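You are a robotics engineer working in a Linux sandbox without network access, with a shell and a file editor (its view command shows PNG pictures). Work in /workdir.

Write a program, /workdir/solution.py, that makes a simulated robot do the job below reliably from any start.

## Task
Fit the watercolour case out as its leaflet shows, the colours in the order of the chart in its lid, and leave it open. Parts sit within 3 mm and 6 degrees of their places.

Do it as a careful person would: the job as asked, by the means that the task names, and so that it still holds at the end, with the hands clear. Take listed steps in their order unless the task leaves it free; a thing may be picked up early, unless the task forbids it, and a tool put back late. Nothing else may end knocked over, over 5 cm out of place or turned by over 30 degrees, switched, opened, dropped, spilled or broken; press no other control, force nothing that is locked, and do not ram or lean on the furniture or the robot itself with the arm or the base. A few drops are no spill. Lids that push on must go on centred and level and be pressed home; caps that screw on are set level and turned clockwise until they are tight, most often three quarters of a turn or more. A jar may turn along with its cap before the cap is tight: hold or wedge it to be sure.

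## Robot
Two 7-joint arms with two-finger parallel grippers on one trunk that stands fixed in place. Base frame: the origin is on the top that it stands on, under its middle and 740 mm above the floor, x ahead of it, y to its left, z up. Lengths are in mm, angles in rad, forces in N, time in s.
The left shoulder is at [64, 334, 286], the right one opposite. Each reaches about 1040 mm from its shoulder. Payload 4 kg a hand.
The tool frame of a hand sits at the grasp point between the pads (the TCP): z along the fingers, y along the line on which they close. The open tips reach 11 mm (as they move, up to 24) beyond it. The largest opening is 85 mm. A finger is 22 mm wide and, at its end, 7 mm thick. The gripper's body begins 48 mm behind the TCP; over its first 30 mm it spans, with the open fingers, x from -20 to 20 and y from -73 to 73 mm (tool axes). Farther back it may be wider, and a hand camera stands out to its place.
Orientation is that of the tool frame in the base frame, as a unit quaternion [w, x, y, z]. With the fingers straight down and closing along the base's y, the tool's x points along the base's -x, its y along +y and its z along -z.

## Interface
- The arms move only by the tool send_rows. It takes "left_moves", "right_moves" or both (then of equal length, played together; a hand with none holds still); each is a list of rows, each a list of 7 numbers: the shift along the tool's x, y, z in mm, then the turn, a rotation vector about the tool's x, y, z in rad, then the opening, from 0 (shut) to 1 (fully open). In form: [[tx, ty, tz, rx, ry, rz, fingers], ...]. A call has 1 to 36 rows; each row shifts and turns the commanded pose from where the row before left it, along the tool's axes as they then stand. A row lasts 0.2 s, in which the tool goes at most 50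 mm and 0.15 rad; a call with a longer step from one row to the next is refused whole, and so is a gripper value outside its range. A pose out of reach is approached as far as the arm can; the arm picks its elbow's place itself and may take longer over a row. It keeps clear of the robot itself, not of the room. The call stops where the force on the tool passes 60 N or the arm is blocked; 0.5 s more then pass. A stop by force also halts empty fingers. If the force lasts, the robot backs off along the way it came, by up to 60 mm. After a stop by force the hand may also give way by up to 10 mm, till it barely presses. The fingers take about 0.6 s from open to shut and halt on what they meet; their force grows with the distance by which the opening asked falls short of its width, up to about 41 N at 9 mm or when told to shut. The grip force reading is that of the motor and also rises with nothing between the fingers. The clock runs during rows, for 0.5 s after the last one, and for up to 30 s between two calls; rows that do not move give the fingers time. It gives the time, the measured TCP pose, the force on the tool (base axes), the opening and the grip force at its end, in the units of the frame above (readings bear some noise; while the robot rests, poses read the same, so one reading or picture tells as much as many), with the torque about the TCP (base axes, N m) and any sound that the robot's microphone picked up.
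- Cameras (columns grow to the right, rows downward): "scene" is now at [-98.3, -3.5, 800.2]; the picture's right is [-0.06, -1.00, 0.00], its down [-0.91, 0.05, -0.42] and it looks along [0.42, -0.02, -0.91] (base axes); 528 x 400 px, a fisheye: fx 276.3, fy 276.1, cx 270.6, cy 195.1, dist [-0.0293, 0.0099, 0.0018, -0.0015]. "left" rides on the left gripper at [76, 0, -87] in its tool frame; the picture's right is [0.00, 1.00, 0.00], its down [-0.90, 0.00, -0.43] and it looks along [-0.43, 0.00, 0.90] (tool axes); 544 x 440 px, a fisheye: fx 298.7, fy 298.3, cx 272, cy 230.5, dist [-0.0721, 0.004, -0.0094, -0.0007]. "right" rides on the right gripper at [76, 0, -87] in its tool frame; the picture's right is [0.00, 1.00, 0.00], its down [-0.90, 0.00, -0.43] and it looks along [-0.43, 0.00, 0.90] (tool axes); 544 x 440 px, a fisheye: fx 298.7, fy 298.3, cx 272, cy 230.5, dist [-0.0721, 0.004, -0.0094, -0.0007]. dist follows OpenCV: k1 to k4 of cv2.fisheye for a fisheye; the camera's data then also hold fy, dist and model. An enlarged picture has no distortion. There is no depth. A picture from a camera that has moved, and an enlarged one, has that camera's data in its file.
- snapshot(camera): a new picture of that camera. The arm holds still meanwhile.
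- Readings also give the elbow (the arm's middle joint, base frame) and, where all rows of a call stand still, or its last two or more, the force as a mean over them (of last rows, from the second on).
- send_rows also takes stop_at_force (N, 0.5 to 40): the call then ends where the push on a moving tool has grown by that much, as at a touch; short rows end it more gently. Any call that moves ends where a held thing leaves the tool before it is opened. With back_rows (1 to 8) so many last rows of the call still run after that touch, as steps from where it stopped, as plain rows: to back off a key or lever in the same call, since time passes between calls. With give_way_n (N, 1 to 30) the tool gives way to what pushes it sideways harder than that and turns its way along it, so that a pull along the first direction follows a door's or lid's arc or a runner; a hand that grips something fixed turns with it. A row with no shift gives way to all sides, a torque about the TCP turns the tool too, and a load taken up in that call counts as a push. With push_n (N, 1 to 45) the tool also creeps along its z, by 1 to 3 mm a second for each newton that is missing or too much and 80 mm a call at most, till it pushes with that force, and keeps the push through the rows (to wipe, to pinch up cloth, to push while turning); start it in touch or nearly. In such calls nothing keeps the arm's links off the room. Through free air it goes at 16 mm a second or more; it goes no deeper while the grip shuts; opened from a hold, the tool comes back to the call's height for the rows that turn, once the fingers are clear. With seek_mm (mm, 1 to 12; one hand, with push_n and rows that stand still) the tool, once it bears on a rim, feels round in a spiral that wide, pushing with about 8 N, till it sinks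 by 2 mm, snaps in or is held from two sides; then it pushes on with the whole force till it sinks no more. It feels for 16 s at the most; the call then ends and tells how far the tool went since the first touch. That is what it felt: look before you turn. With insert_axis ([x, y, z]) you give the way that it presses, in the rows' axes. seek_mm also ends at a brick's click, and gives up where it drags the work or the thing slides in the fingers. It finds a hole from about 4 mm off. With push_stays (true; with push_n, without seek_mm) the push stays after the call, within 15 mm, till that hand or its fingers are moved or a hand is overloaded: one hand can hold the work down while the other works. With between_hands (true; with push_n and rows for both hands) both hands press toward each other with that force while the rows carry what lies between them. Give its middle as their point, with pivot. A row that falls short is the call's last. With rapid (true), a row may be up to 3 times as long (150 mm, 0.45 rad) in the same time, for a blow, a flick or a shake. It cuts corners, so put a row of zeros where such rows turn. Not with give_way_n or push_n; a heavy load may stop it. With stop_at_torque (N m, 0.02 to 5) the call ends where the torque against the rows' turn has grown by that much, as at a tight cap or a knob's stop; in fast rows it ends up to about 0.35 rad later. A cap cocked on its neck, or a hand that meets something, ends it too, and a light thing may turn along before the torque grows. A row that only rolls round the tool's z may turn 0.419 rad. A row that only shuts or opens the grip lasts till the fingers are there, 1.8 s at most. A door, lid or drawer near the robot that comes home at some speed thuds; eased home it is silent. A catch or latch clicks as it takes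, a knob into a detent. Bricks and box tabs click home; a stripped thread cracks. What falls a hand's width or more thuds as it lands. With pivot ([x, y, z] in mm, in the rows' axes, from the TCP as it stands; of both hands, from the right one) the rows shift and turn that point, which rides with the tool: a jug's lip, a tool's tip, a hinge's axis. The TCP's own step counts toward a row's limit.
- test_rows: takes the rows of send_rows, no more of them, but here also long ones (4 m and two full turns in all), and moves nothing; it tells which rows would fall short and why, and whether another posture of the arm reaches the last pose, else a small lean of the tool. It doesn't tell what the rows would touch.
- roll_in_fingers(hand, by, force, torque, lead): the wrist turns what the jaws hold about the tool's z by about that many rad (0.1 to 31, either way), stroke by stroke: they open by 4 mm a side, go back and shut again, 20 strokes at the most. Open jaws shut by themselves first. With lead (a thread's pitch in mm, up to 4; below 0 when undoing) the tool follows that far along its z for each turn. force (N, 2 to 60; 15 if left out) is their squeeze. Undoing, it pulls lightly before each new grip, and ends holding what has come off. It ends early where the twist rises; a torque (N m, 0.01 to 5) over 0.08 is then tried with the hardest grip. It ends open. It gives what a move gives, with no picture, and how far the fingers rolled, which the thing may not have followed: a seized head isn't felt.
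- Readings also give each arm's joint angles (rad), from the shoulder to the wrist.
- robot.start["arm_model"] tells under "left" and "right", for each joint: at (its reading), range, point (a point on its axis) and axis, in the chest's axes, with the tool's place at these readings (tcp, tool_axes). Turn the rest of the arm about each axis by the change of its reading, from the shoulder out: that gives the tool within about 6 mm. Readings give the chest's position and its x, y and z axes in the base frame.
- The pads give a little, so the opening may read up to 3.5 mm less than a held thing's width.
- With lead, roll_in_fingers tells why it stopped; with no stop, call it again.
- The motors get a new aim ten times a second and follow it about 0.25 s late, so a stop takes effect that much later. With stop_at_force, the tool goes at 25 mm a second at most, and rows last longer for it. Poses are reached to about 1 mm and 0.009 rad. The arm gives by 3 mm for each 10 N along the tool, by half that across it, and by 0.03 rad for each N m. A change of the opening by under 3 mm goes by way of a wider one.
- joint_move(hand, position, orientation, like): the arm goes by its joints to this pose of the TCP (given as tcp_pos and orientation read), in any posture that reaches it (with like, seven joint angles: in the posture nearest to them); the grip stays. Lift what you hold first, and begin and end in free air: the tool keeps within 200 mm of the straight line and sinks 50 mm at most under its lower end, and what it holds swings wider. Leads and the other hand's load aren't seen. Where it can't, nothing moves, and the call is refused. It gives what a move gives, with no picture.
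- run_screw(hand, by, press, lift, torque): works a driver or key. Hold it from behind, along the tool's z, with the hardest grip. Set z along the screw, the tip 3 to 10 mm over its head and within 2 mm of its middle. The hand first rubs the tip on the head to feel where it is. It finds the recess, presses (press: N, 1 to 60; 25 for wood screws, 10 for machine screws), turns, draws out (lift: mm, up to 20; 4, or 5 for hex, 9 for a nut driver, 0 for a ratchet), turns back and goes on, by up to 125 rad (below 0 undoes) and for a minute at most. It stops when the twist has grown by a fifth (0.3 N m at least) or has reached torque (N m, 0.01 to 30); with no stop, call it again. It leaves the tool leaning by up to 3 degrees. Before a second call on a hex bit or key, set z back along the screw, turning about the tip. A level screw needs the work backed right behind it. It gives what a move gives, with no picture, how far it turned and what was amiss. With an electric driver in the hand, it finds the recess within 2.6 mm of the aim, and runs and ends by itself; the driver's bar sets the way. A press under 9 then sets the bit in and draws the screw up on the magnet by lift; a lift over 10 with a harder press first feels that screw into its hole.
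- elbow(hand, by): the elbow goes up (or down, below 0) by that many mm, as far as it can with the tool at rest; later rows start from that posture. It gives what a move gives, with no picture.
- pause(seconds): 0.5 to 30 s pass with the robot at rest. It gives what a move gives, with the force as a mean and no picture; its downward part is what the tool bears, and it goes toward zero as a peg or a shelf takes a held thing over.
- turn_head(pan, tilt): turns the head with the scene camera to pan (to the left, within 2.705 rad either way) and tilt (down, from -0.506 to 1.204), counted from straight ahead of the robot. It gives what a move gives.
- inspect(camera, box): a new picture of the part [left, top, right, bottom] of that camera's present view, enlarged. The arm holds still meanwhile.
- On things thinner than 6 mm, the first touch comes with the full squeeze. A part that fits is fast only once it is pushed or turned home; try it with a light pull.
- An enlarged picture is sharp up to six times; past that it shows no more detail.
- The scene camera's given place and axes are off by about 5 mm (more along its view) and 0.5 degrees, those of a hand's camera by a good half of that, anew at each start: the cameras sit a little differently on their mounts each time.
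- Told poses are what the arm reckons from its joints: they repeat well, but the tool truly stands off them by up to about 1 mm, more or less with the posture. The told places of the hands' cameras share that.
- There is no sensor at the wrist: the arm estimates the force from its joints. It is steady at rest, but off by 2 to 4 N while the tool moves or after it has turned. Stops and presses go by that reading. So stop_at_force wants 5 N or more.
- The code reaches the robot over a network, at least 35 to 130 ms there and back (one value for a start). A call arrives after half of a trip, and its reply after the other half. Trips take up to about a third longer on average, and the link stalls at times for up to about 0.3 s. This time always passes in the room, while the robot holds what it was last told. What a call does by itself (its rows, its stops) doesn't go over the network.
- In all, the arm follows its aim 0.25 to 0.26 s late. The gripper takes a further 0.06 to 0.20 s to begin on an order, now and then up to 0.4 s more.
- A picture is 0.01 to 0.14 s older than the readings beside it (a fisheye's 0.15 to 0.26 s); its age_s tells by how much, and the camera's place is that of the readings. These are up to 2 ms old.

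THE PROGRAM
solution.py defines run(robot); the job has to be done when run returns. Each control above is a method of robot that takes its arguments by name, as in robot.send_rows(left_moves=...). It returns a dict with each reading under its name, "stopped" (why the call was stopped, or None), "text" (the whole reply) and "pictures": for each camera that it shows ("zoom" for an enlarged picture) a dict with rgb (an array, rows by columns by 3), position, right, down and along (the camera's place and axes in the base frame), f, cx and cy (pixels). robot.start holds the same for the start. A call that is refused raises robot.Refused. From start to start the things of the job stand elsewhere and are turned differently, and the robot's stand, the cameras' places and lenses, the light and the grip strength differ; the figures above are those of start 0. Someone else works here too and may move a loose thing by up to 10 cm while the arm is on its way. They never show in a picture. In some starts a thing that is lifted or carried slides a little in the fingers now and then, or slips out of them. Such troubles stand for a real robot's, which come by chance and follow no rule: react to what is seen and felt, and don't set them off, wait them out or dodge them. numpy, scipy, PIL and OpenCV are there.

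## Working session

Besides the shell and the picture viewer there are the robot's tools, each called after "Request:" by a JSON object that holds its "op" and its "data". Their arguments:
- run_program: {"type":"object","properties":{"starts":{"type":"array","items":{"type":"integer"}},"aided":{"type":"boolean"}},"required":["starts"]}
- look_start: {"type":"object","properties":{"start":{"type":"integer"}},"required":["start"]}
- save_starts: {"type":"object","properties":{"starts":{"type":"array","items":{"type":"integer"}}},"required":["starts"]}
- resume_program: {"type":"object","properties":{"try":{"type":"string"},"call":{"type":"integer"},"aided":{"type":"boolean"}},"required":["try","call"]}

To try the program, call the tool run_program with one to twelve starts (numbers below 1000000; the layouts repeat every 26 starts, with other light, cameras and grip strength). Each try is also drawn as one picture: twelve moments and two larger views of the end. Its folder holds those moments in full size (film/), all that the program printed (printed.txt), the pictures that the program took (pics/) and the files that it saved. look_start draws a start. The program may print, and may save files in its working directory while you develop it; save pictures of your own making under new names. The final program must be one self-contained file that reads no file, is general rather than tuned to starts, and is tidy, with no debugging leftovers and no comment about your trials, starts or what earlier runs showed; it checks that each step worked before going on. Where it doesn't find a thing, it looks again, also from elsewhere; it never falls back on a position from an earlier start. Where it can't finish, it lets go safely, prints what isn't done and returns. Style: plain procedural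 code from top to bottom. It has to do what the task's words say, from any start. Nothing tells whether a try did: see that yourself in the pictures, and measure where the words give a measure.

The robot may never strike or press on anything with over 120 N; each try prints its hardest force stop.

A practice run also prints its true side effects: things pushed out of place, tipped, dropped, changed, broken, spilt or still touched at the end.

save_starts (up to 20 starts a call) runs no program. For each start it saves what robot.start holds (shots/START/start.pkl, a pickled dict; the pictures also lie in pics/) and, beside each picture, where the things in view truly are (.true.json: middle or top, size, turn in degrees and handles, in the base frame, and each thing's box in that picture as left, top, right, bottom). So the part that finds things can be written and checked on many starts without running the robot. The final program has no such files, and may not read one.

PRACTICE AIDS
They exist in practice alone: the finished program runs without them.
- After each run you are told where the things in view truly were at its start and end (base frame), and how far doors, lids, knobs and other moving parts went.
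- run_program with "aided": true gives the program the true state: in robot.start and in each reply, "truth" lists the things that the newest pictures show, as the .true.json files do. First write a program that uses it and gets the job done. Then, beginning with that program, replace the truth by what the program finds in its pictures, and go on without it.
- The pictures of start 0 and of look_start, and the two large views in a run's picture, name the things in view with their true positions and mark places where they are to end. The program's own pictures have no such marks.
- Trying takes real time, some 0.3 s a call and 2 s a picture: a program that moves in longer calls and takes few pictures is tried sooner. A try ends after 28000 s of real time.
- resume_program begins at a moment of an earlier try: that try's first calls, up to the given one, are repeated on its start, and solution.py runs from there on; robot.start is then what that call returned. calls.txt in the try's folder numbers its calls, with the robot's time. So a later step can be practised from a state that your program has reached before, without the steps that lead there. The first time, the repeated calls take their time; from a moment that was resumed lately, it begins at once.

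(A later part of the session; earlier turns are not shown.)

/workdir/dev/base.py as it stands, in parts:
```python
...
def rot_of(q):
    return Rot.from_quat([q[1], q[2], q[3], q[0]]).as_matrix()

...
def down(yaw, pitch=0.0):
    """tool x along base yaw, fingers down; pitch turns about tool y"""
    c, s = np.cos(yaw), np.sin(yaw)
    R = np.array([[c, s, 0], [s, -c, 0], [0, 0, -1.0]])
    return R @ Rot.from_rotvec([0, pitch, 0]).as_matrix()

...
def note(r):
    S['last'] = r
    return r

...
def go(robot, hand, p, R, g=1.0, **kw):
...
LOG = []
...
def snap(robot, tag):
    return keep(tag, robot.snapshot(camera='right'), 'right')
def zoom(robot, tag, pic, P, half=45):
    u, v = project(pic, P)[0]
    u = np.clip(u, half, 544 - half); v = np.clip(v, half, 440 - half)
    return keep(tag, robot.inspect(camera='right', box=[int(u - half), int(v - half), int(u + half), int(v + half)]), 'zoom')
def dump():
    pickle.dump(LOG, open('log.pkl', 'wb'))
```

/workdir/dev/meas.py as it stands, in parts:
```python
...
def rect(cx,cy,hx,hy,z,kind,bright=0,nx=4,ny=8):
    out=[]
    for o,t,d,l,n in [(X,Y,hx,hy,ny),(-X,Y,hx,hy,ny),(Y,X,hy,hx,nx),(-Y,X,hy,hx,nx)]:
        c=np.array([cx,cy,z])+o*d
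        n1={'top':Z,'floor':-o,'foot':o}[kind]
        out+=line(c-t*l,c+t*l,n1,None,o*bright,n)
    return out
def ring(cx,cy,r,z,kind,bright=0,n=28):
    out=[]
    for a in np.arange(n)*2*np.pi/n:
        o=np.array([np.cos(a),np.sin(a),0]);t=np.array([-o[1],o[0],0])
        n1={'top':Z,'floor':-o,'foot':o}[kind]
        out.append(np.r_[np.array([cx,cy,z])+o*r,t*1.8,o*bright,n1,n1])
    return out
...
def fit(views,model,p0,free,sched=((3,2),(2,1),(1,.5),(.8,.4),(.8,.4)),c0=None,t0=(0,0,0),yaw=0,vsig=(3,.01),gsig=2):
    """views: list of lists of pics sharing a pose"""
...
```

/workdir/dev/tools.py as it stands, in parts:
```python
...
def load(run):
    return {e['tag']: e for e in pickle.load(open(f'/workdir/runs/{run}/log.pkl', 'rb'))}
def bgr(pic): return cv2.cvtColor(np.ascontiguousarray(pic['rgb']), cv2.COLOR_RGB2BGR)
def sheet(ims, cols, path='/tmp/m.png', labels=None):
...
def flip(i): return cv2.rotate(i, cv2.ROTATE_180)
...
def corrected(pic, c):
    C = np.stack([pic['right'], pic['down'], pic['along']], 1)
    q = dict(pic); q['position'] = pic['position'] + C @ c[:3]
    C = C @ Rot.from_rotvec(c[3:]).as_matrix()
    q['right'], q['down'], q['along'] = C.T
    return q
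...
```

View /tmp/m.png

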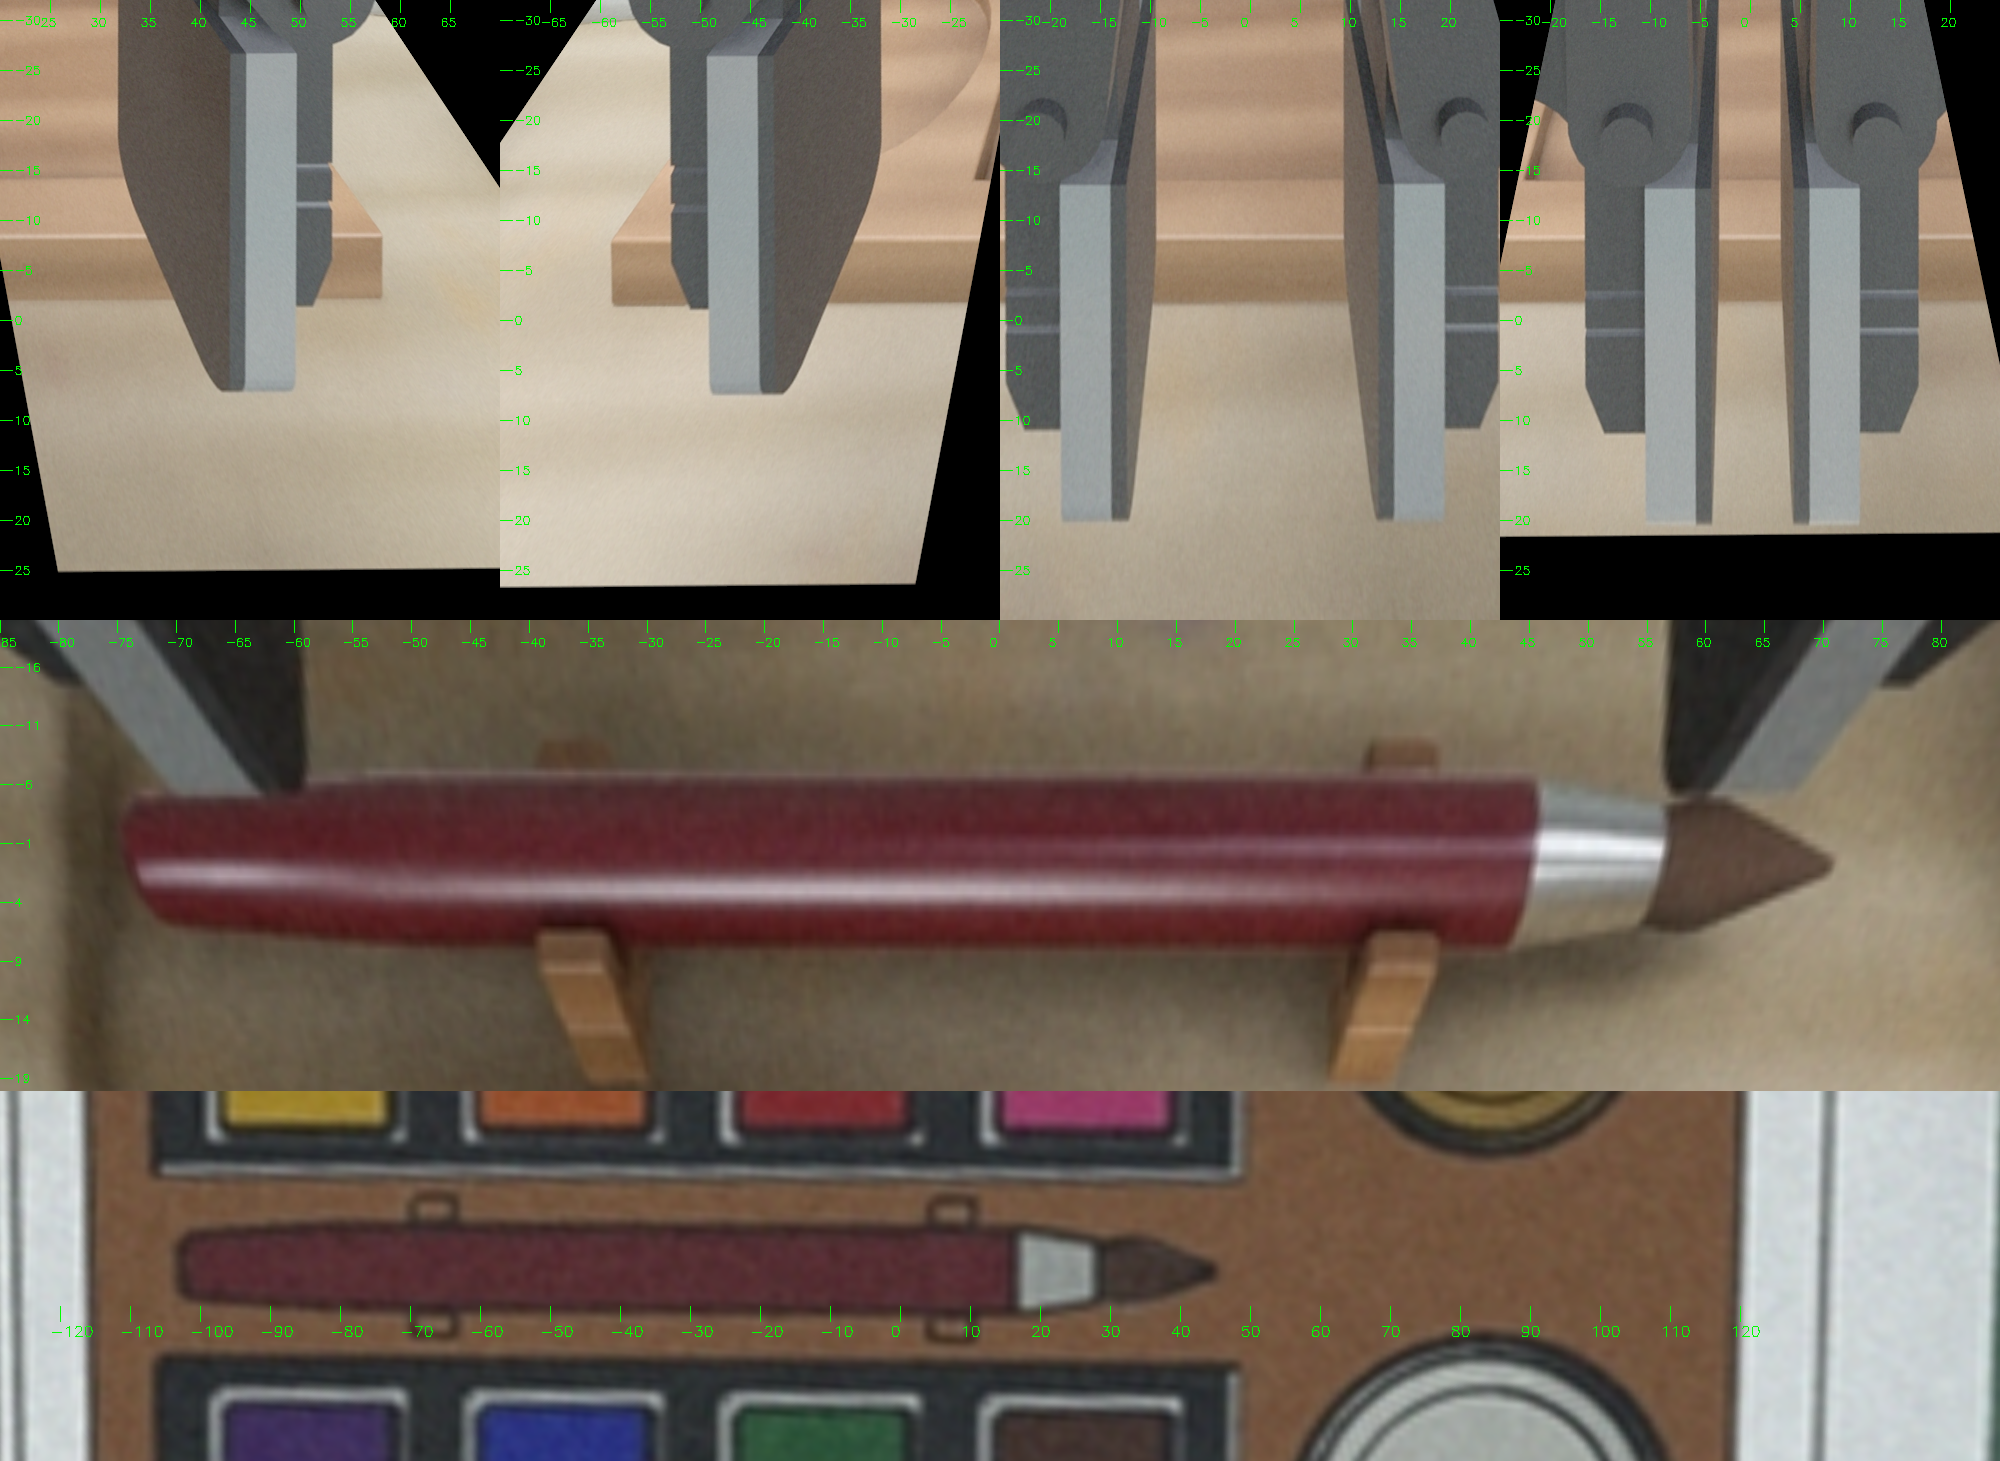

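```bash
cd /workdir/dev; cat > m_f2.py <<'EOF'
from meas import *
from base import rot_of
for s in range(0,12):
    st=pickle.load(open(f'../shots/{s}/start.pkl','rb')); pic=st['pictures']['right']
    am=st['arm_model']['right']; R=np.array(am['tool_axes']); R2=rot_of(st['right_orientation'])
    p=np.array(st['right_tcp_pos'])
    print(s,(R2.T@(pic['position']-p)).round(2),(R2.T@pic['right']).round(4),(R2.T@pic['along']).round(4),pic['f'],pic['cx'],pic['cy'],pic['rgb'].shape,st['pictures']['scene']['rgb'].shape)
ims=[cv2.resize(flip(bgr(pickle.load(open(f'../shots/{s}/start.pkl','rb'))['pictures']['right']))[40:200,90:450],None,fx=1.5,fy=1.5) for s in range(12)]
sheet(ims,3)
EOF
python3 m_f2.py
```

```text
0 [ 76.73  -0.52 -85.85] [-5.e-04  1.e+00  8.e-04] [-0.431  -0.001   0.9024] 298.7 272.0 230.5 (440, 544, 3) (400, 528, 3)
1 [ 76.6  -0.6 -85.8] [ 6.e-04  1.e+00 -1.e-03] [-0.4298  0.0012  0.9029] 298.7 272.0 230.5 (440, 544, 3) (400, 528, 3)
2 [ 76.6  -0.2 -85.6] [3.e-04 1.e+00 9.e-04] [-4.291e-01 -7.000e-04  9.033e-01] 298.7 272.0 230.5 (440, 544, 3) (400, 528, 3)
3 [ 76.8   0.1 -85.6] [-2.e-04  1.e+00  5.e-04] [-4.318e-01 -5.000e-04  9.020e-01] 298.7 272.0 230.5 (440, 544, 3) (400, 528, 3)
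4 [ 76.03  -0.37 -85.95] [ 6.0e-04  1.0e+00 -1.1e-03] [-0.4302  0.0013  0.9028] 298.7 272.0 230.5 (440, 544, 3) (400, 528, 3)
5 [ 76.9   0.1 -85.8] [-2.7e-03  1.0e+00  4.0e-04] [-0.4313 -0.0015  0.9022] 298.7 272.0 230.5 (440, 544, 3) (400, 528, 3)
6 [ 76.5   -0.58 -85.5 ] [0.0012 1.     0.0015] [-4.299e-01 -9.000e-04  9.029e-01] 298.7 272.0 230.5 (440, 544, 3) (400, 528, 3)
7 [ 76.63   0.45 -85.45] [-6.e-04  1.e+00  5.e-04] [-4.315e-01 -7.000e-04  9.021e-01] 298.7 272.0 230.5 (440, 544, 3) (400, 528, 3)
8 [ 75.9  -0.5 -85.8] [ 3.e-04  1.e+00 -1.e-04] [-4.305e-01  2.000e-04  9.026e-01] 298.7 272.0 230.5 (440, 544, 3) (400, 528, 3)
9 [ 76.6   0.4 -85.5] [ 2.2e-03  1.0e+00 -4.0e-04] [-0.4316  0.0013  0.9021] 298.7 272.0 230.5 (440, 544, 3) (400, 528, 3)
10 [ 76.    0.  -85.9] [6.e-04 1.e+00 1.e-04] [-4.317e-01  2.000e-04  9.020e-01] 298.7 272.0 230.5 (440, 544, 3) (400, 528, 3)
11 [ 76.9    0.22 -86.  ] [0.0015 1.     0.0013] [-4.307e-01 -4.000e-04  9.026e-01] 298.7 272.0 230.5 (440, 544, 3) (400, 528, 3)
```

View /tmp/m.png

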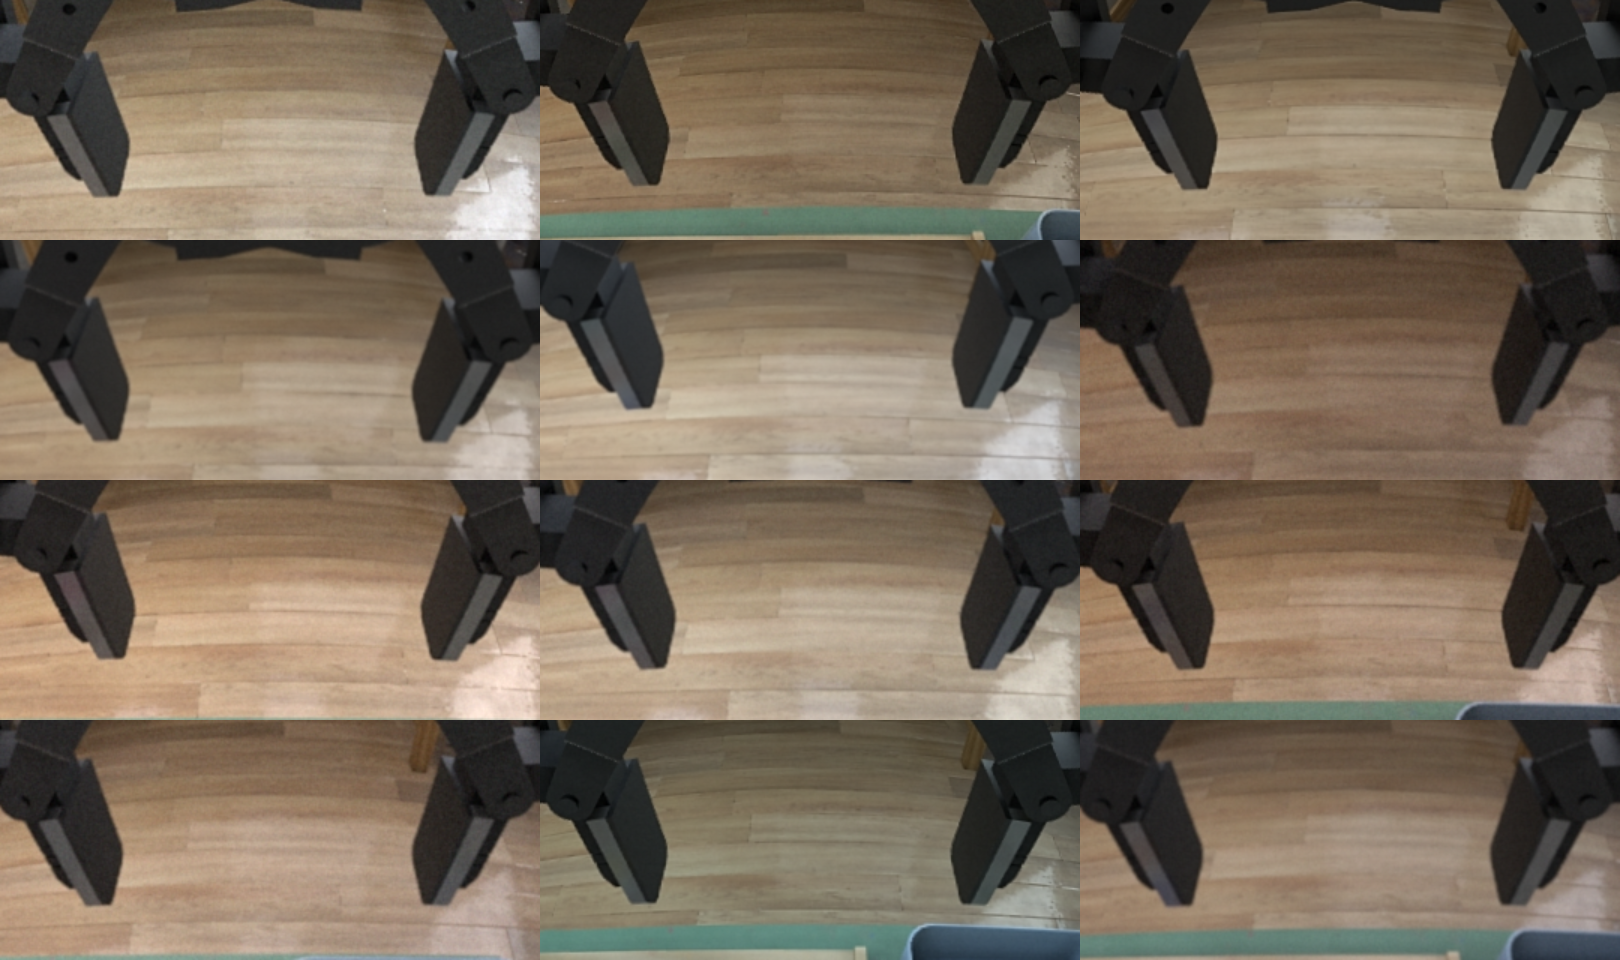

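```bash
cd /workdir; cat dev/base.py > solution.py; cat >> solution.py <<'EOF'

def run(robot):
    note(robot.start)
    r = go(robot, 'right', [430, -450, 300], down(np.radians(270)))
    r = go(robot, 'right', [340, -350, 90], down(0))
    Z = [0, 0, 0, 0, 0, 0, 1]
    note(robot.send_rows(right_moves=[Z, Z]))
    pic = snap(robot, 'first')
    n = [0]
    def rows(*a, **kw):
        note(robot.send_rows(right_moves=[list(x) for x in a], **kw))
        zoom(robot, f'm{n[0]}', pic, [340, -350, 22], 150); LOG[-1]['cmd'] = np.sum(a, 0)[:6]; n[0] += 1
    rows(Z); rows(Z)
    for i in range(4): rows([0.3, 0, 0, 0, 0, 0, 1], Z)
    for i in range(4): rows([0, 0.3, 0, 0, 0, 0, 1], Z)
    for i in range(3): rows([-0.4, -0.4, 0, 0, 0, 0, 1], Z)
    for i in range(3): rows([0, 0, 0, 0, 0, 0.003, 1], Z)
    rows([0, 0, 15, 0, 0, 0, 1]); rows(Z)
    rows([0, 0, -15, 0, 0, 0, 1]); rows(Z)
    rows([0, 0, 15, 0, 0, 0, 1], Z, stop_at_force=6)
    rows([0, 0, -15, 0, 0, 0, 1], Z)
    rows([30, 0, 0, 0, 0, 0, 1], [-30, 0, 0, 0, 0, 0, 1], Z)
    rows([-30, 0, 0, 0, 0, 0, 1], [30, 0, 0, 0, 0, 0, 1], Z)
    rows([0, 30, 0, 0, 0, 0, 1], [0, -30, 0, 0, 0, 0, 1], Z)
    rows([0, -30, 0, 0, 0, 0, 1], [0, 30, 0, 0, 0, 0, 1], Z)
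    print(robot.snapshot(camera='right').keys())
    dump()
EOF
```

```text
(no output)
```

Request:
{"op": "run_program", "data": {"starts": [0]}}

```text
start 0: the program ran to its end; ended at 36 s after 57 calls; force stops 0; side effects: none; picture: runs/010_start0/film.png
truly, at the start (base frame, mm): pan rail middle [466.0, -425.0, 15.0], turned 90.0 degrees; pan rail middle [466.0, -235.0, 15.0], turned 90.0 degrees; watercolour block middle [391.0, -80.0, 17.0], turned 90.0 degrees; watercolour block middle [311.0, -500.0, 17.0], turned 96.0 degrees; watercolour block middle [311.0, -160.0, 17.0], turned 85.0 degrees; watercolour block middle [391.0, -580.0, 17.0], turned 88.0 degrees; watercolour block middle [311.0, -580.0, 17.0], turned 97.0 degrees; watercolour block middle [391.0, -160.0, 17.0], turned 86.0 degrees; watercolour block middle [391.0, -500.0, 17.0], turned 86.0 degrees; watercolour block middle [311.0, -80.0, 17.0], turned 97.0 degrees; mixing well middle [231.0, -160.0, 18.0], turned 90.0 degrees; brass dipper middle [231.0, -80.0, 22.0], turned 90.0 degrees; travel brush middle [236.0, -545.0, 23.0], turned 90.0 degrees; painting t-shirt middle [362.0, -774.0, 38.0], its own corners (two of the hem, then the upper outer ends) [[370.0, -854.0, 6.0], [359.0, -782.0, 5.0], [460.0, -725.0, 5.0], [286.0, -829.0, 5.0]], the middle of its top edge [386.0, -686.0, 12.0], 20% lying open; basket middle [371.0, -778.0, 35.0], turned 0.0 degrees; paint box board middle [351.0, -330.0, 13.0], turned 90.0 degrees
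truly, at the end (base frame, mm): pan rail middle [466.0, -425.0, 15.0], turned 90.0 degrees; pan rail middle [466.0, -235.0, 15.0], turned 90.0 degrees; watercolour block middle [391.0, -80.0, 17.0], turned 90.0 degrees; watercolour block middle [311.0, -500.0, 17.0], turned 96.0 degrees; watercolour block middle [311.0, -160.0, 17.0], turned 85.0 degrees; watercolour block middle [391.0, -580.0, 17.0], turned 88.0 degrees; watercolour block middle [311.0, -580.0, 17.0], turned 97.0 degrees; watercolour block middle [391.0, -160.0, 17.0], turned 86.0 degrees; watercolour block middle [391.0, -500.0, 17.0], turned 86.0 degrees; watercolour block middle [311.0, -80.0, 17.0], turned 97.0 degrees; mixing well middle [231.0, -160.0, 18.0], turned 90.0 degrees; brass dipper middle [231.0, -80.0, 22.0], turned 90.0 degrees; travel brush middle [236.0, -545.0, 23.0], turned 90.0 degrees; watercolour case middle [316.0, -330.0, 22.0], turned 90.0 degrees; paint box board middle [351.0, -330.0, 13.0], turned 90.0 degrees; watercolour case lid middle [204.0, -330.0, 89.0], turned to 105.0 degrees (shut 0.0, open 105.0)
truly, parts that move: watercolour case lid turns from 0 (shut) to 105 (open) degrees: 105 at the start, 105 to 105 on the way, 105 at the end
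dict_keys(['stopped', 'text', 'taken', 'pictures'])
```

```bash
cd /workdir/dev; cat > m_mv.py <<'EOF'
from meas import *
from base import rot_of
import io,contextlib
L=load('010_start0'); c=np.load('he0.npy')[:6]
def model(p):
    m=[k for k in rect(0,0,74,114,0,'top',nx=12,ny=18) if k[0]>-73]
    for x in (-38.6,38.6): m+=rect(x,-29,25.65,75.6,0,'top',nx=5,ny=14)+rect(x,-29,25.65,75.6,-6.4,'floor',nx=5,ny=14)
    return m+ring(-36.7,80,20.6,0,'top')+ring(35.1,80,26.6,0,'top')
np.set_printoptions(suppress=True,linewidth=200,precision=2,floatmode='fixed',sign=' ')
cmd=np.zeros(6); ref=None
for i in range(26):
    e=L[f'm{i}']; pic=corrected(e['pic'],c); cmd+=e['cmd']
    with contextlib.redirect_stdout(io.StringIO()): p,ims,q=fit([[pic]],model,{},[],t0=(316.4,-330.7,22))
    q=q[0]; Rq=Rot.from_rotvec(q[3:]).as_matrix(); t=np.array([316.4,-330.7,22])
    C=np.stack([e['pic']['right'],e['pic']['down'],e['pic']['along']],1); a=np.radians(25.5)
    M=np.stack([Y,[-np.cos(a),0,-np.sin(a)],[-np.sin(a),0,np.cos(a)]],1); Rt=C@M.T
    told=e['pic']['position']-Rt@[76.5,0,-85.8]+Rt@[0,0,25]
    seen=Rq.T@(told-t-q[:3])+t; Rs=Rq.T@Rt
    Rr=rot_of(e['read']['right_orientation']); read=np.array(e['read']['right_tcp_pos'])+Rr@[0,0,25]
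    if ref is None: ref=seen,told,read,Rs,Rt,Rr
    k=cmd[:3]*[1,-1,-1]
    rv=lambda A,B:Rot.from_matrix(B.T@A).as_rotvec()*1e3-cmd[3:]*1e3
    print(f'{i:2d}',cmd[:3],'seen',seen-ref[0]-k,'cam',told-ref[1]-k,'read',read-ref[2]-k,'rot seen',rv(Rs,ref[3]).round(),'cam',rv(Rt,ref[4]).round())
EOF
python3 m_mv.py | sed 's/\.00//g'
```

```text
 0 [ 0  0  0] seen [ 0  0  0] cam [ 0  0  0] read [ 0  0  0] rot seen [ 0  0 -0] cam [ 0  0 -0]
 1 [ 0  0  0] seen [ 0.02 -0.06  0.03] cam [ 0  0  0] read [ 0  0  0] rot seen [ 1 -0  0] cam [ 0  0 -0]
 2 [ 0.30  0  0] seen [-0.28  0.01  0] cam [-0.30  0  0] read [-0.30  0  0] rot seen [-0 -1 -0] cam [ 0  0 -0]
 3 [ 0.60  0  0] seen [ 0.26 -0.38 -0.01] cam [ 0.41  0.03 -0.42] read [ 0.20  0.10  0] rot seen [ 4  6  1] cam [ 0  0 -0]
 4 [ 0.90  0  0] seen [-0.10 -0.38 -0.05] cam [ 0.14  0.03 -0.33] read [-0.10  0.10  0] rot seen [ 4  6  1] cam [ 0  0 -0]
 5 [ 1.20  0  0] seen [-0.18 -0.08 -0.06] cam [-0.18  0.03 -0.32] read [-0.40  0.10  0] rot seen [-0 -1  0] cam [ 0  0 -0]
 6 [ 1.20  0.30  0] seen [-0.22  0.27 -0.02] cam [-0.18  0.33 -0.32] read [-0.40  0.40  0] rot seen [-0  1 -0] cam [ 0  0 -0]
 7 [ 1.20  0.60  0] seen [-0.21 -0.43 -0.07] cam [-0.28 -0.47 -0.03] read [-0.50 -0.40  0.10] rot seen [-1 -1 -0] cam [ 0  0 -0]
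 8 [ 1.20  0.90  0] seen [-0.32 -0.19 -0.03] cam [-0.28 -0.18 -0.03] read [-0.50 -0.10  0.10] rot seen [ 1  2  0] cam [ 0  0 -0]
 9 [ 1.20  1.20  0] seen [-0.46 -0.16  0.01] cam [-0.28  0.12  0.07] read [-0.50  0.20  0.10] rot seen [ 4  6  1] cam [ 0  0 -0]
10 [ 0.80  0.80  0] seen [ 0.18 -0.25 -0.04] cam [ 0.12 -0.28  0.07] read [-0.10 -0.20  0.10] rot seen [-0 -1  0] cam [ 0  0 -0]
11 [ 0.40  0.40  0] seen [ 0.55 -0.70 -0.07] cam [ 0.52 -0.68  0.07] read [ 0.30 -0.60  0.10] rot seen [ 0 -0  0] cam [ 0  0 -0]
12 [-0 -0  0] seen [-0.04 -0.08 -0.13] cam [ 0.10  0.13 -0.02] read [-0.10 -0  0.10] rot seen [ 1 -1  0] cam [ 0  0  0]
13 [-0 -0  0] seen [ 0.03  0 -0.13] cam [ 0.08  0.13 -0.10] read [-0.10 -0  0.10] rot seen [-1 -1 -3] cam [ 0 -0 -3]
14 [-0 -0  0] seen [ 0.03 -0.06 -0.12] cam [ 0.09  0.13 -0.10] read [-0.10 -0  0.10] rot seen [ 0 -0 -6] cam [ 0 -0 -6]
15 [-0 -0  0] seen [ 0.03  0.01 -0.11] cam [ 0.09  0.13 -0.10] read [-0.10 -0  0.10] rot seen [-1 -0 -9] cam [ 0 -0 -9]
16 [-0 -0 15] seen [ 0.41 -0.32  0.08] cam [ 0.10  0.28 -0.45] read [-0.15 -0.10 -0.30] rot seen [ 2 -3 -8] cam [ 0 -1 -8]
17 [-0 -0 15] seen [ 0.04 -0.29 -0.15] cam [ 0.20  0.27 -0.21] read [-0.20 -0.10  0] rot seen [ 3 -1 -8] cam [ 0  0 -9]
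18 [-0 -0  0] seen [ 0.03 -0.05  0.07] cam [ 0.19  0.13 -0.17] read [ 0.10 -0 -0.10] rot seen [ 0  1 -9] cam [ 0  1 -9]
19 [-0 -0  0] seen [ 0.04 -0.03 -0.41] cam [-0.04  0.16 -0.40] read [ 0 -0 -0.40] rot seen [ 0 -1 -9] cam [ 1 -0 -9]
20 [-0 -0 15] seen [-0.26 -0.28  0.09] cam [-0.11  0.18  0.09] read [-0.10  0.10  0.10] rot seen [ 3 -2 -8] cam [ 1 -0 -9]
21 [-0 -0  0] seen [ 0.23 -0.08 -0.07] cam [ 0.05  0.19 -0.35] read [-0.10  0.10  0.10] rot seen [-0  0 -9] cam [ 0  0 -9]
22 [-0 -0  0] seen [ 0.18 -0.33 -0.30] cam [ 0.35  0.09 -0.35] read [ 0.10 -0  0] rot seen [ 3  6 -9] cam [ 0  0 -9]
23 [-0 -0  0] seen [ 0.02 -0.28 -0.42] cam [-0.06 -0.18 -0.46] read [-0.20 -0.20 -0.10] rot seen [ 0 -2 -9] cam [ 0 -1 -9]
24 [-0 -0  0] seen [ 0.11 -0.60 -0.19] cam [-0.01 -0.32 -0.30] read [-0.20 -0.45  0] rot seen [-2 -1 -9] cam [-0 -0 -9]
25 [-0 -0  0] seen [-0.21 -0.24 -0.23] cam [-0.10 -0.21 -0.31] read [-0.40 -0.30  0] rot seen [ 2  0 -9] cam [ 1  0 -9]
```

```bash
cd /workdir/dev
cat > p1_geo.py <<'EOF'
"""Fit out the watercolour case as its leaflet shows, with the right hand and its camera.

The order is the leaflet's: the two pan rails, the row of colours by the hinge, the front row,
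the dipper and the mixing well, the brush. The order of the colours is read from the lid's chart.
Poses are 4 x 4 matrices in the base frame; lengths are in mm and angles in rad.
"""
from itertools import permutations
from types import SimpleNamespace

import cv2
import numpy as np
from scipy.ndimage import gaussian_filter1d, maximum_filter1d
from scipy.optimize import least_squares, linear_sum_assignment
from scipy.spatial.transform import Rotation

# ---------------------------------------------------------------- sizes of the set and the hand
# A thing's frame has z up and its origin in the middle of its top face (the brush: of its axis).
# The case's x runs from the hinge to its front, its y from the rails to the round pockets.
BOARD_TOP = 9.0
CASE_HEIGHT = 13.0
POCKET_DEPTH = 6.0
RAIL_POCKETS = [(-38.6, -29.0), (38.6, -29.0)]
PAN_POCKETS = [-54.0, -18.0, 18.0, 54.0]
CUP_POCKETS = {"dipper": (-36.7, 80.0), "well": (35.1, 80.0)}
BRUSH_PLACE = (0.0, -29.0, 9.0)
HALF = {"rail": (25.0, 75.0), "block": (20.0, 13.0), "dipper": (20.0, 20.0), "well": (26.0, 26.0),
        "brush": (6.0, 72.0)}
HEIGHT = {"rail": 11.0, "block": 15.0, "dipper": 26.0, "well": 18.0, "brush": 6.0}
# The brush's outline: distance from its middle toward the tip, and radius there.
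BRUSH_SHAPE = np.array([(-72, 4.3), (-52, 6.0), (45, 6.0), (56, 4.7), (60, 4.6), (72, 0.5)])
# The chart's swatches in the lid: up from the hinge and along it, the top row first.
SWATCHES = np.array([(up, along) for up in (100.5, 51.5) for along in (-70.0, -24.0, 22.0, 68.0)])
HINGE_X = -74.0
CHART_BEHIND_HINGE = 12.0
FULL_OPENING = 85.0

X, Y, Z = np.eye(3)


# ---------------------------------------------------------------- poses
def pose(position=(0, 0, 0), turn=(0, 0, 0)):
    T = np.eye(4)
    T[:3, :3] = Rotation.from_rotvec(turn).as_matrix()
    T[:3, 3] = position
    return T


def flat_pose(x, y, z, yaw=0.0):
    return pose((x, y, z), (0, 0, yaw))


def shifted(T, by):
    return pose(by) @ T


def between(A, B):
    """B as seen from A."""
    return np.linalg.inv(A) @ B


def six(T):
    return np.r_[T[:3, 3], Rotation.from_matrix(T[:3, :3]).as_rotvec()]


def apply(T, points):
    return np.asarray(points, float) @ T[:3, :3].T + T[:3, 3]


def yaw_of(T):
    return np.arctan2(T[1, 0] - T[0, 1] * np.sign(T[2, 2]), T[0, 0] + T[1, 1] * np.sign(T[2, 2]))


def tilt_of(T):
    return np.arccos(min(1.0, abs(T[2, 2])))


def levelled(T):
    return flat_pose(*T[:3, 3], yaw_of(T))


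def wrapped(angle, period=2 * np.pi):
    return (angle + period / 2) % period - period / 2


FINGERS_DOWN = pose(turn=(np.pi, 0, 0))
NOMINAL_MOUNT = pose((76.5, 0, -86), (0, -0.445, 0)) @ pose(turn=(0, 0, np.pi / 2))


def tip_reach(width):
    """How far the fingertips reach beyond the TCP at this opening."""
    return np.sqrt(57.15 ** 2 - (width / 2 - 5.4) ** 2) - 32.5


# ---------------------------------------------------------------- cameras
# A view is a picture's dict with two more entries: "pose" (right, down, along) and "hidden",
# the boxes (pose, half sizes) that may stand between the camera and what it looks at.
def project(view, points):
    x, y, z = apply(np.linalg.inv(view["pose"]), np.atleast_2d(points)).T
    if view.get("dist") is None:
        scale = 1 / np.maximum(z, 1.0)
    else:
        radius = np.hypot(x, y) + 1e-9
        angle = np.arctan2(radius, z)
        scale = angle * (1 + sum(k * angle ** (2 * i + 2) for i, k in enumerate(view["dist"]))) / radius
    return np.stack([view["cx"] + view["f"] * x * scale,
                     view["cy"] + view.get("fy", view["f"]) * y * scale], 1)


def in_sight(view, points, margin=6):
    uv = project(view, points)
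    rows, columns = view["rgb"].shape[:2]
    seen = (uv > margin).all(1) & (uv < [columns - margin, rows - margin]).all(1)
    for box, half in view["hidden"]:
        to_box = np.linalg.inv(box)
        eye = apply(to_box, view["pose"][:3, 3])
        ray = apply(to_box, np.atleast_2d(points)) - eye + 1e-9
        ends = np.stack([(-half - eye) / ray, (half - eye) / ray])
        enter, leave = ends.min(0).max(1), ends.max(0).min(1)
        seen &= ~((enter < leave) & (enter < 1) & (leave > 0))
    return seen


def sample(image, uv):
    uv = uv.astype(np.float32)
    return cv2.remap(image, uv[..., 0], uv[..., 1], cv2.INTER_LINEAR, borderMode=cv2.BORDER_REPLICATE)


def colours_at(view, points):
    return sample(view["rgb"].astype(np.float32), project(view, points)[None])[0]


def hand_boxes(tool, width):
    tip = tip_reach(width)
    boxes = [((0, 0, -75), (21, 75, 29))]
    for side in (-1, 1):
        boxes.append(((0, side * (width / 2 + 3.3), tip - 18), (11.5, 4.2, 18.5)))
        boxes.append(((0, side * (width / 2 + 10), tip - 22), (8, 4.5, 17)))
        boxes.append(((0, side * (width / 2 + 16), tip - 52), (20, 17, 14)))
    return [(tool @ pose(middle), np.array(half, float)) for middle, half in boxes]


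def part_box(kind, T, grow=1.0):
    top = HEIGHT[kind] if kind == "brush" else 0.0
    return (T @ pose((0, 0, (top - HEIGHT[kind]) / 2)),
            np.array([*HALF[kind], (top + HEIGHT[kind]) / 2]) + grow)


def behind(view, boxes):
    return {**view, "hidden": view["hidden"] + list(boxes)}


# ---------------------------------------------------------------- edge models
# A model is an array of marks, short pieces of edge. A mark holds four vectors: its middle, half
# its length, the way to its whiter side (zero if unknown) and the normal of the face that must be
# turned to the camera for it to show.
def line(a, b, facing, whiter=(0, 0, 0), step=6.0):
    a, b = np.array(a, float), np.array(b, float)
    count = max(1, round(np.linalg.norm(b - a) / step))
    return [[a + (b - a) * (i + 0.5) / count, (b - a) / count / 2, whiter, facing] for i in range(count)]


def facing_of(edge, outward):
    return {"top": Z, "foot": outward, "floor": -outward}[edge]


def rectangle(middle, half_x, half_y, edge, whiter_outside=0, step=6.0):
    marks = []
    for out, far, along, length in ((X, half_x, Y, half_y), (Y, half_y, X, half_x)):
        for outward in (out, -out):
            centre, arm = np.array(middle) + outward * far, along * (length - 2.0)
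            marks += line(centre - arm, centre + arm, facing_of(edge, outward), outward * whiter_outside, step)
    return marks


def circle(middle, radius, edge, whiter_outside=0):
    marks = []
    for angle in np.linspace(0, 2 * np.pi, 32, endpoint=False):
        outward = np.array([np.cos(angle), np.sin(angle), 0])
        marks.append([np.array(middle) + outward * radius, np.cross(Z, outward) * 1.7,
                      outward * whiter_outside, facing_of(edge, outward)])
    return marks


def case_marks(empty):
    """The case's edges, with the floors of the pockets that are named in empty."""
    marks = [m for m in rectangle((0, 0, 0), 74, 114, "top", step=8) if m[0][0] > -73]
    marks += [m for m in rectangle((0, 0, -12.5), 74, 114, "foot", step=16) if m[0][0] > -73]
    for name, (x, y) in enumerate(RAIL_POCKETS):
        marks += rectangle((x, y, 0), 25.65, 75.6, "top")
        if name in empty:
            marks += rectangle((x, y, -6.4), 25.65, 75.6, "floor", step=9)
    for name, (x, y) in CUP_POCKETS.items():
        marks += circle((x, y, 0), HALF[name][0] + 0.6, "top")
        if name in empty:
            marks += circle((x, y, -6.4), HALF[name][0] + 0.6, "floor")
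    return np.array(marks, float)


def rail_marks(free_standing):
    marks = rectangle((0, 0, 0), 24.93, 74.8, "top")
    if free_standing:
        marks += rectangle((0, 0, -10), 24.93, 74.8, "foot", 1)
    for y in PAN_POCKETS:
        marks += rectangle((0, y, 0), 20.5, 13.45, "top", step=8)
        marks += rectangle((0, y, -6.2), 20.5, 13.45, "floor", step=12)
    return np.array(marks, float)


def block_marks():
    return np.array(rectangle((0, 0, 0), 20, 13, "top", -1, 4) + rectangle((0, 0, -0.2), 18.75, 11.75, "top", 1, 4)
                    + rectangle((0, 0, -14.2), 20, 13, "foot", step=6), float)


def cup_marks(kind):
    radius = HALF[kind][0]
    return np.array(circle((0, 0, -0.4), radius - 0.1, "top") + circle((0, 0, 0), radius - 1.9, "top")
                    + circle((0, 0, 0.5 - HEIGHT[kind]), radius, "foot"), float)


def brush_marks(T, view):
    """The outline of the round brush as this view sees it."""
    eye = apply(np.linalg.inv(T), view["pose"][:3, 3])
    far = np.hypot(eye[0], eye[2])
    up = np.array([eye[0], 0, eye[2]]) / far
    across = np.cross(Y, up)
    marks = []
    for side in (-1, 1):
        outline = [Y * s + r * (up * r / far + side * across) for s, r in BRUSH_SHAPE]
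        for a, b in zip(outline, outline[1:]):
            marks += line(a, b, up, step=5)
    for s, r in BRUSH_SHAPE[2:4]:
        arc = [Y * s + r * (up * np.cos(a) + across * np.sin(a)) for a in np.linspace(-1.1, 1.1, 6)]
        for a, b in zip(arc, arc[1:]):
            marks += line(a, b, up, Y if s == BRUSH_SHAPE[2, 0] else -Y)
    return np.array(marks, float)


def finger_marks(width):
    """The finger pads in the tool's frame: the light strip on their side, and their outline."""
    tip = tip_reach(width)
    top = tip - 37.5
    marks = []
    for side in (-1, 1):
        face, inner, outer = (side * (width / 2 + y) for y in (0.0, 1.6, 6.6))
        marks += line((11, inner, top + 2), (11, inner, tip - 6), X, side * Y, 4)
        marks += line((11, outer, top + 2), (11, outer, tip - 6), X, step=4)
        marks += line((11, inner + side * 0.5, top), (11, outer - side * 0.5, top), X, step=1.3)
        marks += line((10.2, inner, tip - 2.3), (10.2, outer - side * 0.7, tip - 2.3), X, Z, 1.1)
        marks += line((-11, face, top + 2), (-11, face, tip - 7), X, -side * Y, 4)
        marks += line((-5, face, tip), (5, face, tip), X, -side * Y, 3)
    return np.array(marks, float)


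# ---------------------------------------------------------------- fitting a model to pictures
def edge_profiles(view, marks, T, reach):
    """For each mark in sight: the strength of the picture's edges along the line across it."""
    middle = apply(T, marks[:, 0])
    half, whiter, facing = (marks[:, i] @ T[:3, :3].T for i in (1, 2, 3))
    to_eye = view["pose"][:3, 3] - middle
    far = np.linalg.norm(to_eye, axis=1)
    keep = ((to_eye * facing).sum(1) > 0.12 * far) & in_sight(view, middle - half) & in_sight(view, middle + half)
    if keep.sum() < 4:
        return None
    middle, half, whiter = middle[keep], half[keep], whiter[keep]
    uv = project(view, middle)
    along = project(view, middle + half) - uv
    across = along[:, ::-1] * [-1, 1] / np.linalg.norm(along, axis=1)[:, None]
    sign = np.sign(((project(view, middle + 0.1 * whiter) - uv) * across).sum(1))[:, None]
    px_per_mm = view["f"] / np.median((middle - view["pose"][:3, 3]) @ view["pose"][:3, 2])
    count = int(2 * reach * px_per_mm) + 8
    offsets = np.arange(-count, count + 1) / 2
    grid = (uv[:, None, None] + along[:, None, None] * np.linspace(-1, 1, 9)[None, :, None, None]
            + across[:, None, None] * offsets[None, None, :, None])
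    strips = np.sqrt(sample(view["rgb"].astype(np.float32), grid.reshape(-1, len(offsets), 2)) + 8)
    strips = strips.reshape(len(uv), 9, -1, 3).mean(1)
    either = np.linalg.norm(gaussian_filter1d(strips, 1.8, axis=1, order=1), axis=2) / np.sqrt(3)
    signed = np.maximum(gaussian_filter1d(strips.min(2), 1.8, axis=1, order=1) * sign, 0)
    moved = [project(view, apply(T @ pose(d[:3], d[3:]), marks[keep, 0]))
             for d in np.diag([0.01] * 3 + [1e-4] * 3)]
    slopes = np.stack([((m - uv) * across).sum(1) for m in moved], 1) / ([0.01] * 3 + [1e-4] * 3)
    return SimpleNamespace(strength=2 * np.where(sign != 0, signed, either), offsets=offsets / px_per_mm,
                           slopes=slopes / px_per_mm, pixel=1 / px_per_mm)


def search(views, models, T, span):
    """The pose within span (six half ranges in T's own axes) at which most marks lie on edges."""
    lever = np.abs(models[0][:, 0]).max()
    scale = np.array([1, 1, 1, lever, lever, lever])
    extent = np.array(span) * scale
    step = 0.5
    while np.prod(2 * np.ceil(extent / step) + 1) > 30000:
        step *= 1.15
    axes = [np.arange(-np.ceil(e / step), np.ceil(e / step) + 1) * step for e in extent]
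    trials = np.stack(np.meshgrid(*axes, indexing="ij"), -1).reshape(-1, 6) / scale
    scores = np.zeros(len(trials), np.float32)
    for view, marks in zip(views, models):
        edges = edge_profiles(view, marks, T, np.linalg.norm(extent) + 2 * step)
        if edges is None:
            continue
        spacing = edges.pixel / 2
        worth = edges.strength / (edges.strength + 0.25)
        worth = maximum_filter1d(worth, 2 * int(0.5 * step / spacing) + 1, axis=1).astype(np.float32)
        for row, slope in zip(worth, edges.slopes):
            index = np.rint((trials @ slope - edges.offsets[0]) / spacing).astype(int)
            scores += row[np.clip(index, 0, len(row) - 1)]
    best = trials[np.argmax(scores * (1 - 0.02 * ((trials * scale / (extent + step)) ** 2).sum(1)))]
    return T @ pose(best[:3], best[3:]), step


def refine(views, models, T, expected, sigma):
    """Draws the marks onto the nearest edges. Gives the pose and the share of marks on an edge."""
    share = 0.0
    for width in (1.0, 0.6, 0.4, 0.4):
        slopes, gaps, weights, pixel = [], [], [], 0.0
        for view, marks in zip(views, models):
            edges = edge_profiles(view, marks, T, 2.5)
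            if edges is None:
                continue
            s, pixel = edges.strength, max(pixel, edges.pixel)
            peaks = (s[:, 1:-1] > s[:, :-2]) & (s[:, 1:-1] >= s[:, 2:])
            near = np.exp(-0.5 * (edges.offsets[1:-1] / max(width, pixel)) ** 2)
            at, rows = 1 + np.argmax(peaks * s[:, 1:-1] * near, axis=1), np.arange(len(s))
            a, b, c = s[rows, at - 1], s[rows, at], s[rows, at + 1]
            gaps.append(edges.offsets[at] + edges.pixel / 4 * np.clip((a - c) / (a - 2 * b + c - 1e-9), -1, 1))
            weights.append(b ** 2 / (b ** 2 + 0.12 ** 2))
            slopes.append(edges.slopes)
        if not gaps:
            return T, 0.0
        J, gap, weight = np.concatenate(slopes), np.concatenate(gaps), np.concatenate(weights)
        prior, pull, change = np.diag(0.3 ** 2 / np.square(sigma)), six(between(T, expected)), np.zeros(6)
        for _ in range(6):
            w = weight / (1 + ((gap - J @ change) / (0.5 * max(width, pixel))) ** 2)
            change = np.linalg.solve(J.T @ (J * w[:, None]) + prior, J.T @ (w * gap) + prior @ pull)
        T = T @ pose(change[:3], change[3:])
        share = np.sum(weight * (np.abs(gap - J @ change) < max(0.35, 0.8 * pixel))) / max(len(gap), 16)
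    return T, share


def fit(views, models, expected, span, sigma):
    """The pose near the expected one at which the models (one for each view) match the views."""
    T, step = search(views, models, expected, span)
    if step > 0.6:
        lever = np.abs(models[0][:, 0]).max()
        fine = np.array([1, 1, 1, 1 / lever, 1 / lever, 1 / lever]) * 1.3 * step
        T, step = search(views, models, T, np.minimum(fine, span))
    return refine(views, models, T, expected, sigma)
EOF
cat >> tools.py <<'EOF'
def overlay(G, view, marks, T, im=None, col=(0, 255, 0)):
    im = bgr(view).copy() if im is None else im
    mid = G.apply(T, marks[:, 0]); half = marks[:, 1] @ T[:3, :3].T; fac = marks[:, 3] @ T[:3, :3].T
    e = view['pose'][:3, 3] - mid
    ok = ((e * fac).sum(1) > .12 * np.linalg.norm(e, axis=1)) & G.in_sight(view, mid)
    for a, b in zip(G.project(view, mid - half * .6)[ok], G.project(view, mid + half * .6)[ok]):
        cv2.line(im, tuple((a * 16).astype(int)), tuple((b * 16).astype(int)), col, 1, cv2.LINE_AA, 4)
    return im
np.set_printoptions(suppress=True, linewidth=200, precision=3)
EOF
cat > t_fing.py <<'EOF'
from tools import *
import p1_geo as G, time
print(G.NOMINAL_MOUNT, [round(G.tip_reach(w),2) for w in (85.2,80.8,52,40,25.2,8.1,0)])
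L=load('009_start0'); ims=[]
for tags in (['g1z'],['g1a','g1b'],['g0.5z'],['g0.3z'],['g0.1z'],['g1z','g0.3z']):
    V=[{**L[t]['pic'],'pose':G.NOMINAL_MOUNT,'hidden':[]} for t in tags]; M=[G.finger_marks(L[t]['read']['right_width']) for t in tags]
    t0=time.time(); T,s=G.fit(V,M,np.eye(4),(8,8,8,0,0,0),(3,3,3,.005,.005,.005)); print(tags,G.six(T),round(s,2),round(time.time()-t0,2))
    ims+=[flip(overlay(G,V[0],M[0],T))]
print('he0', G.six(G.NOMINAL_MOUNT@np.linalg.inv(G.NOMINAL_MOUNT@G.pose(np.load('he0.npy')[:3],np.load('he0.npy')[3:6]))))
sheet([ims[0],ims[1],ims[3]],3)
EOF
python3 t_fing.py
```

```text
[[  0.     -0.903  -0.43   76.5  ]
 [  1.      0.      0.      0.   ]
 [  0.     -0.43    0.903 -86.   ]
 [  0.      0.      0.      1.   ]] [np.float64(10.89), np.float64(12.68), np.float64(20.81), np.float64(22.75), np.float64(24.19), np.float64(24.63), np.float64(24.39)]
['g1z'] [ 2.056  0.406  3.165  0.003 -0.001 -0.001] 0.96 0.03
['g1a', 'g1b'] [ 1.994  0.448  3.218  0.003 -0.001 -0.001] 0.98 0.04
['g0.5z'] [ 1.874  0.456  3.118  0.003 -0.001 -0.001] 0.91 0.03
['g0.3z'] [ 1.813  0.453  3.137  0.003 -0.    -0.   ] 0.9 0.03
['g0.1z'] [ 2.464  0.441  2.325  0.003 -0.     0.   ] 0.98 0.04
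['g1z', 'g0.3z'] [ 1.99   0.448  3.072  0.004 -0.003  0.   ] 0.92 0.05
he0 [ 1.274  0.273  2.648  0.007  0.006 -0.001]
```

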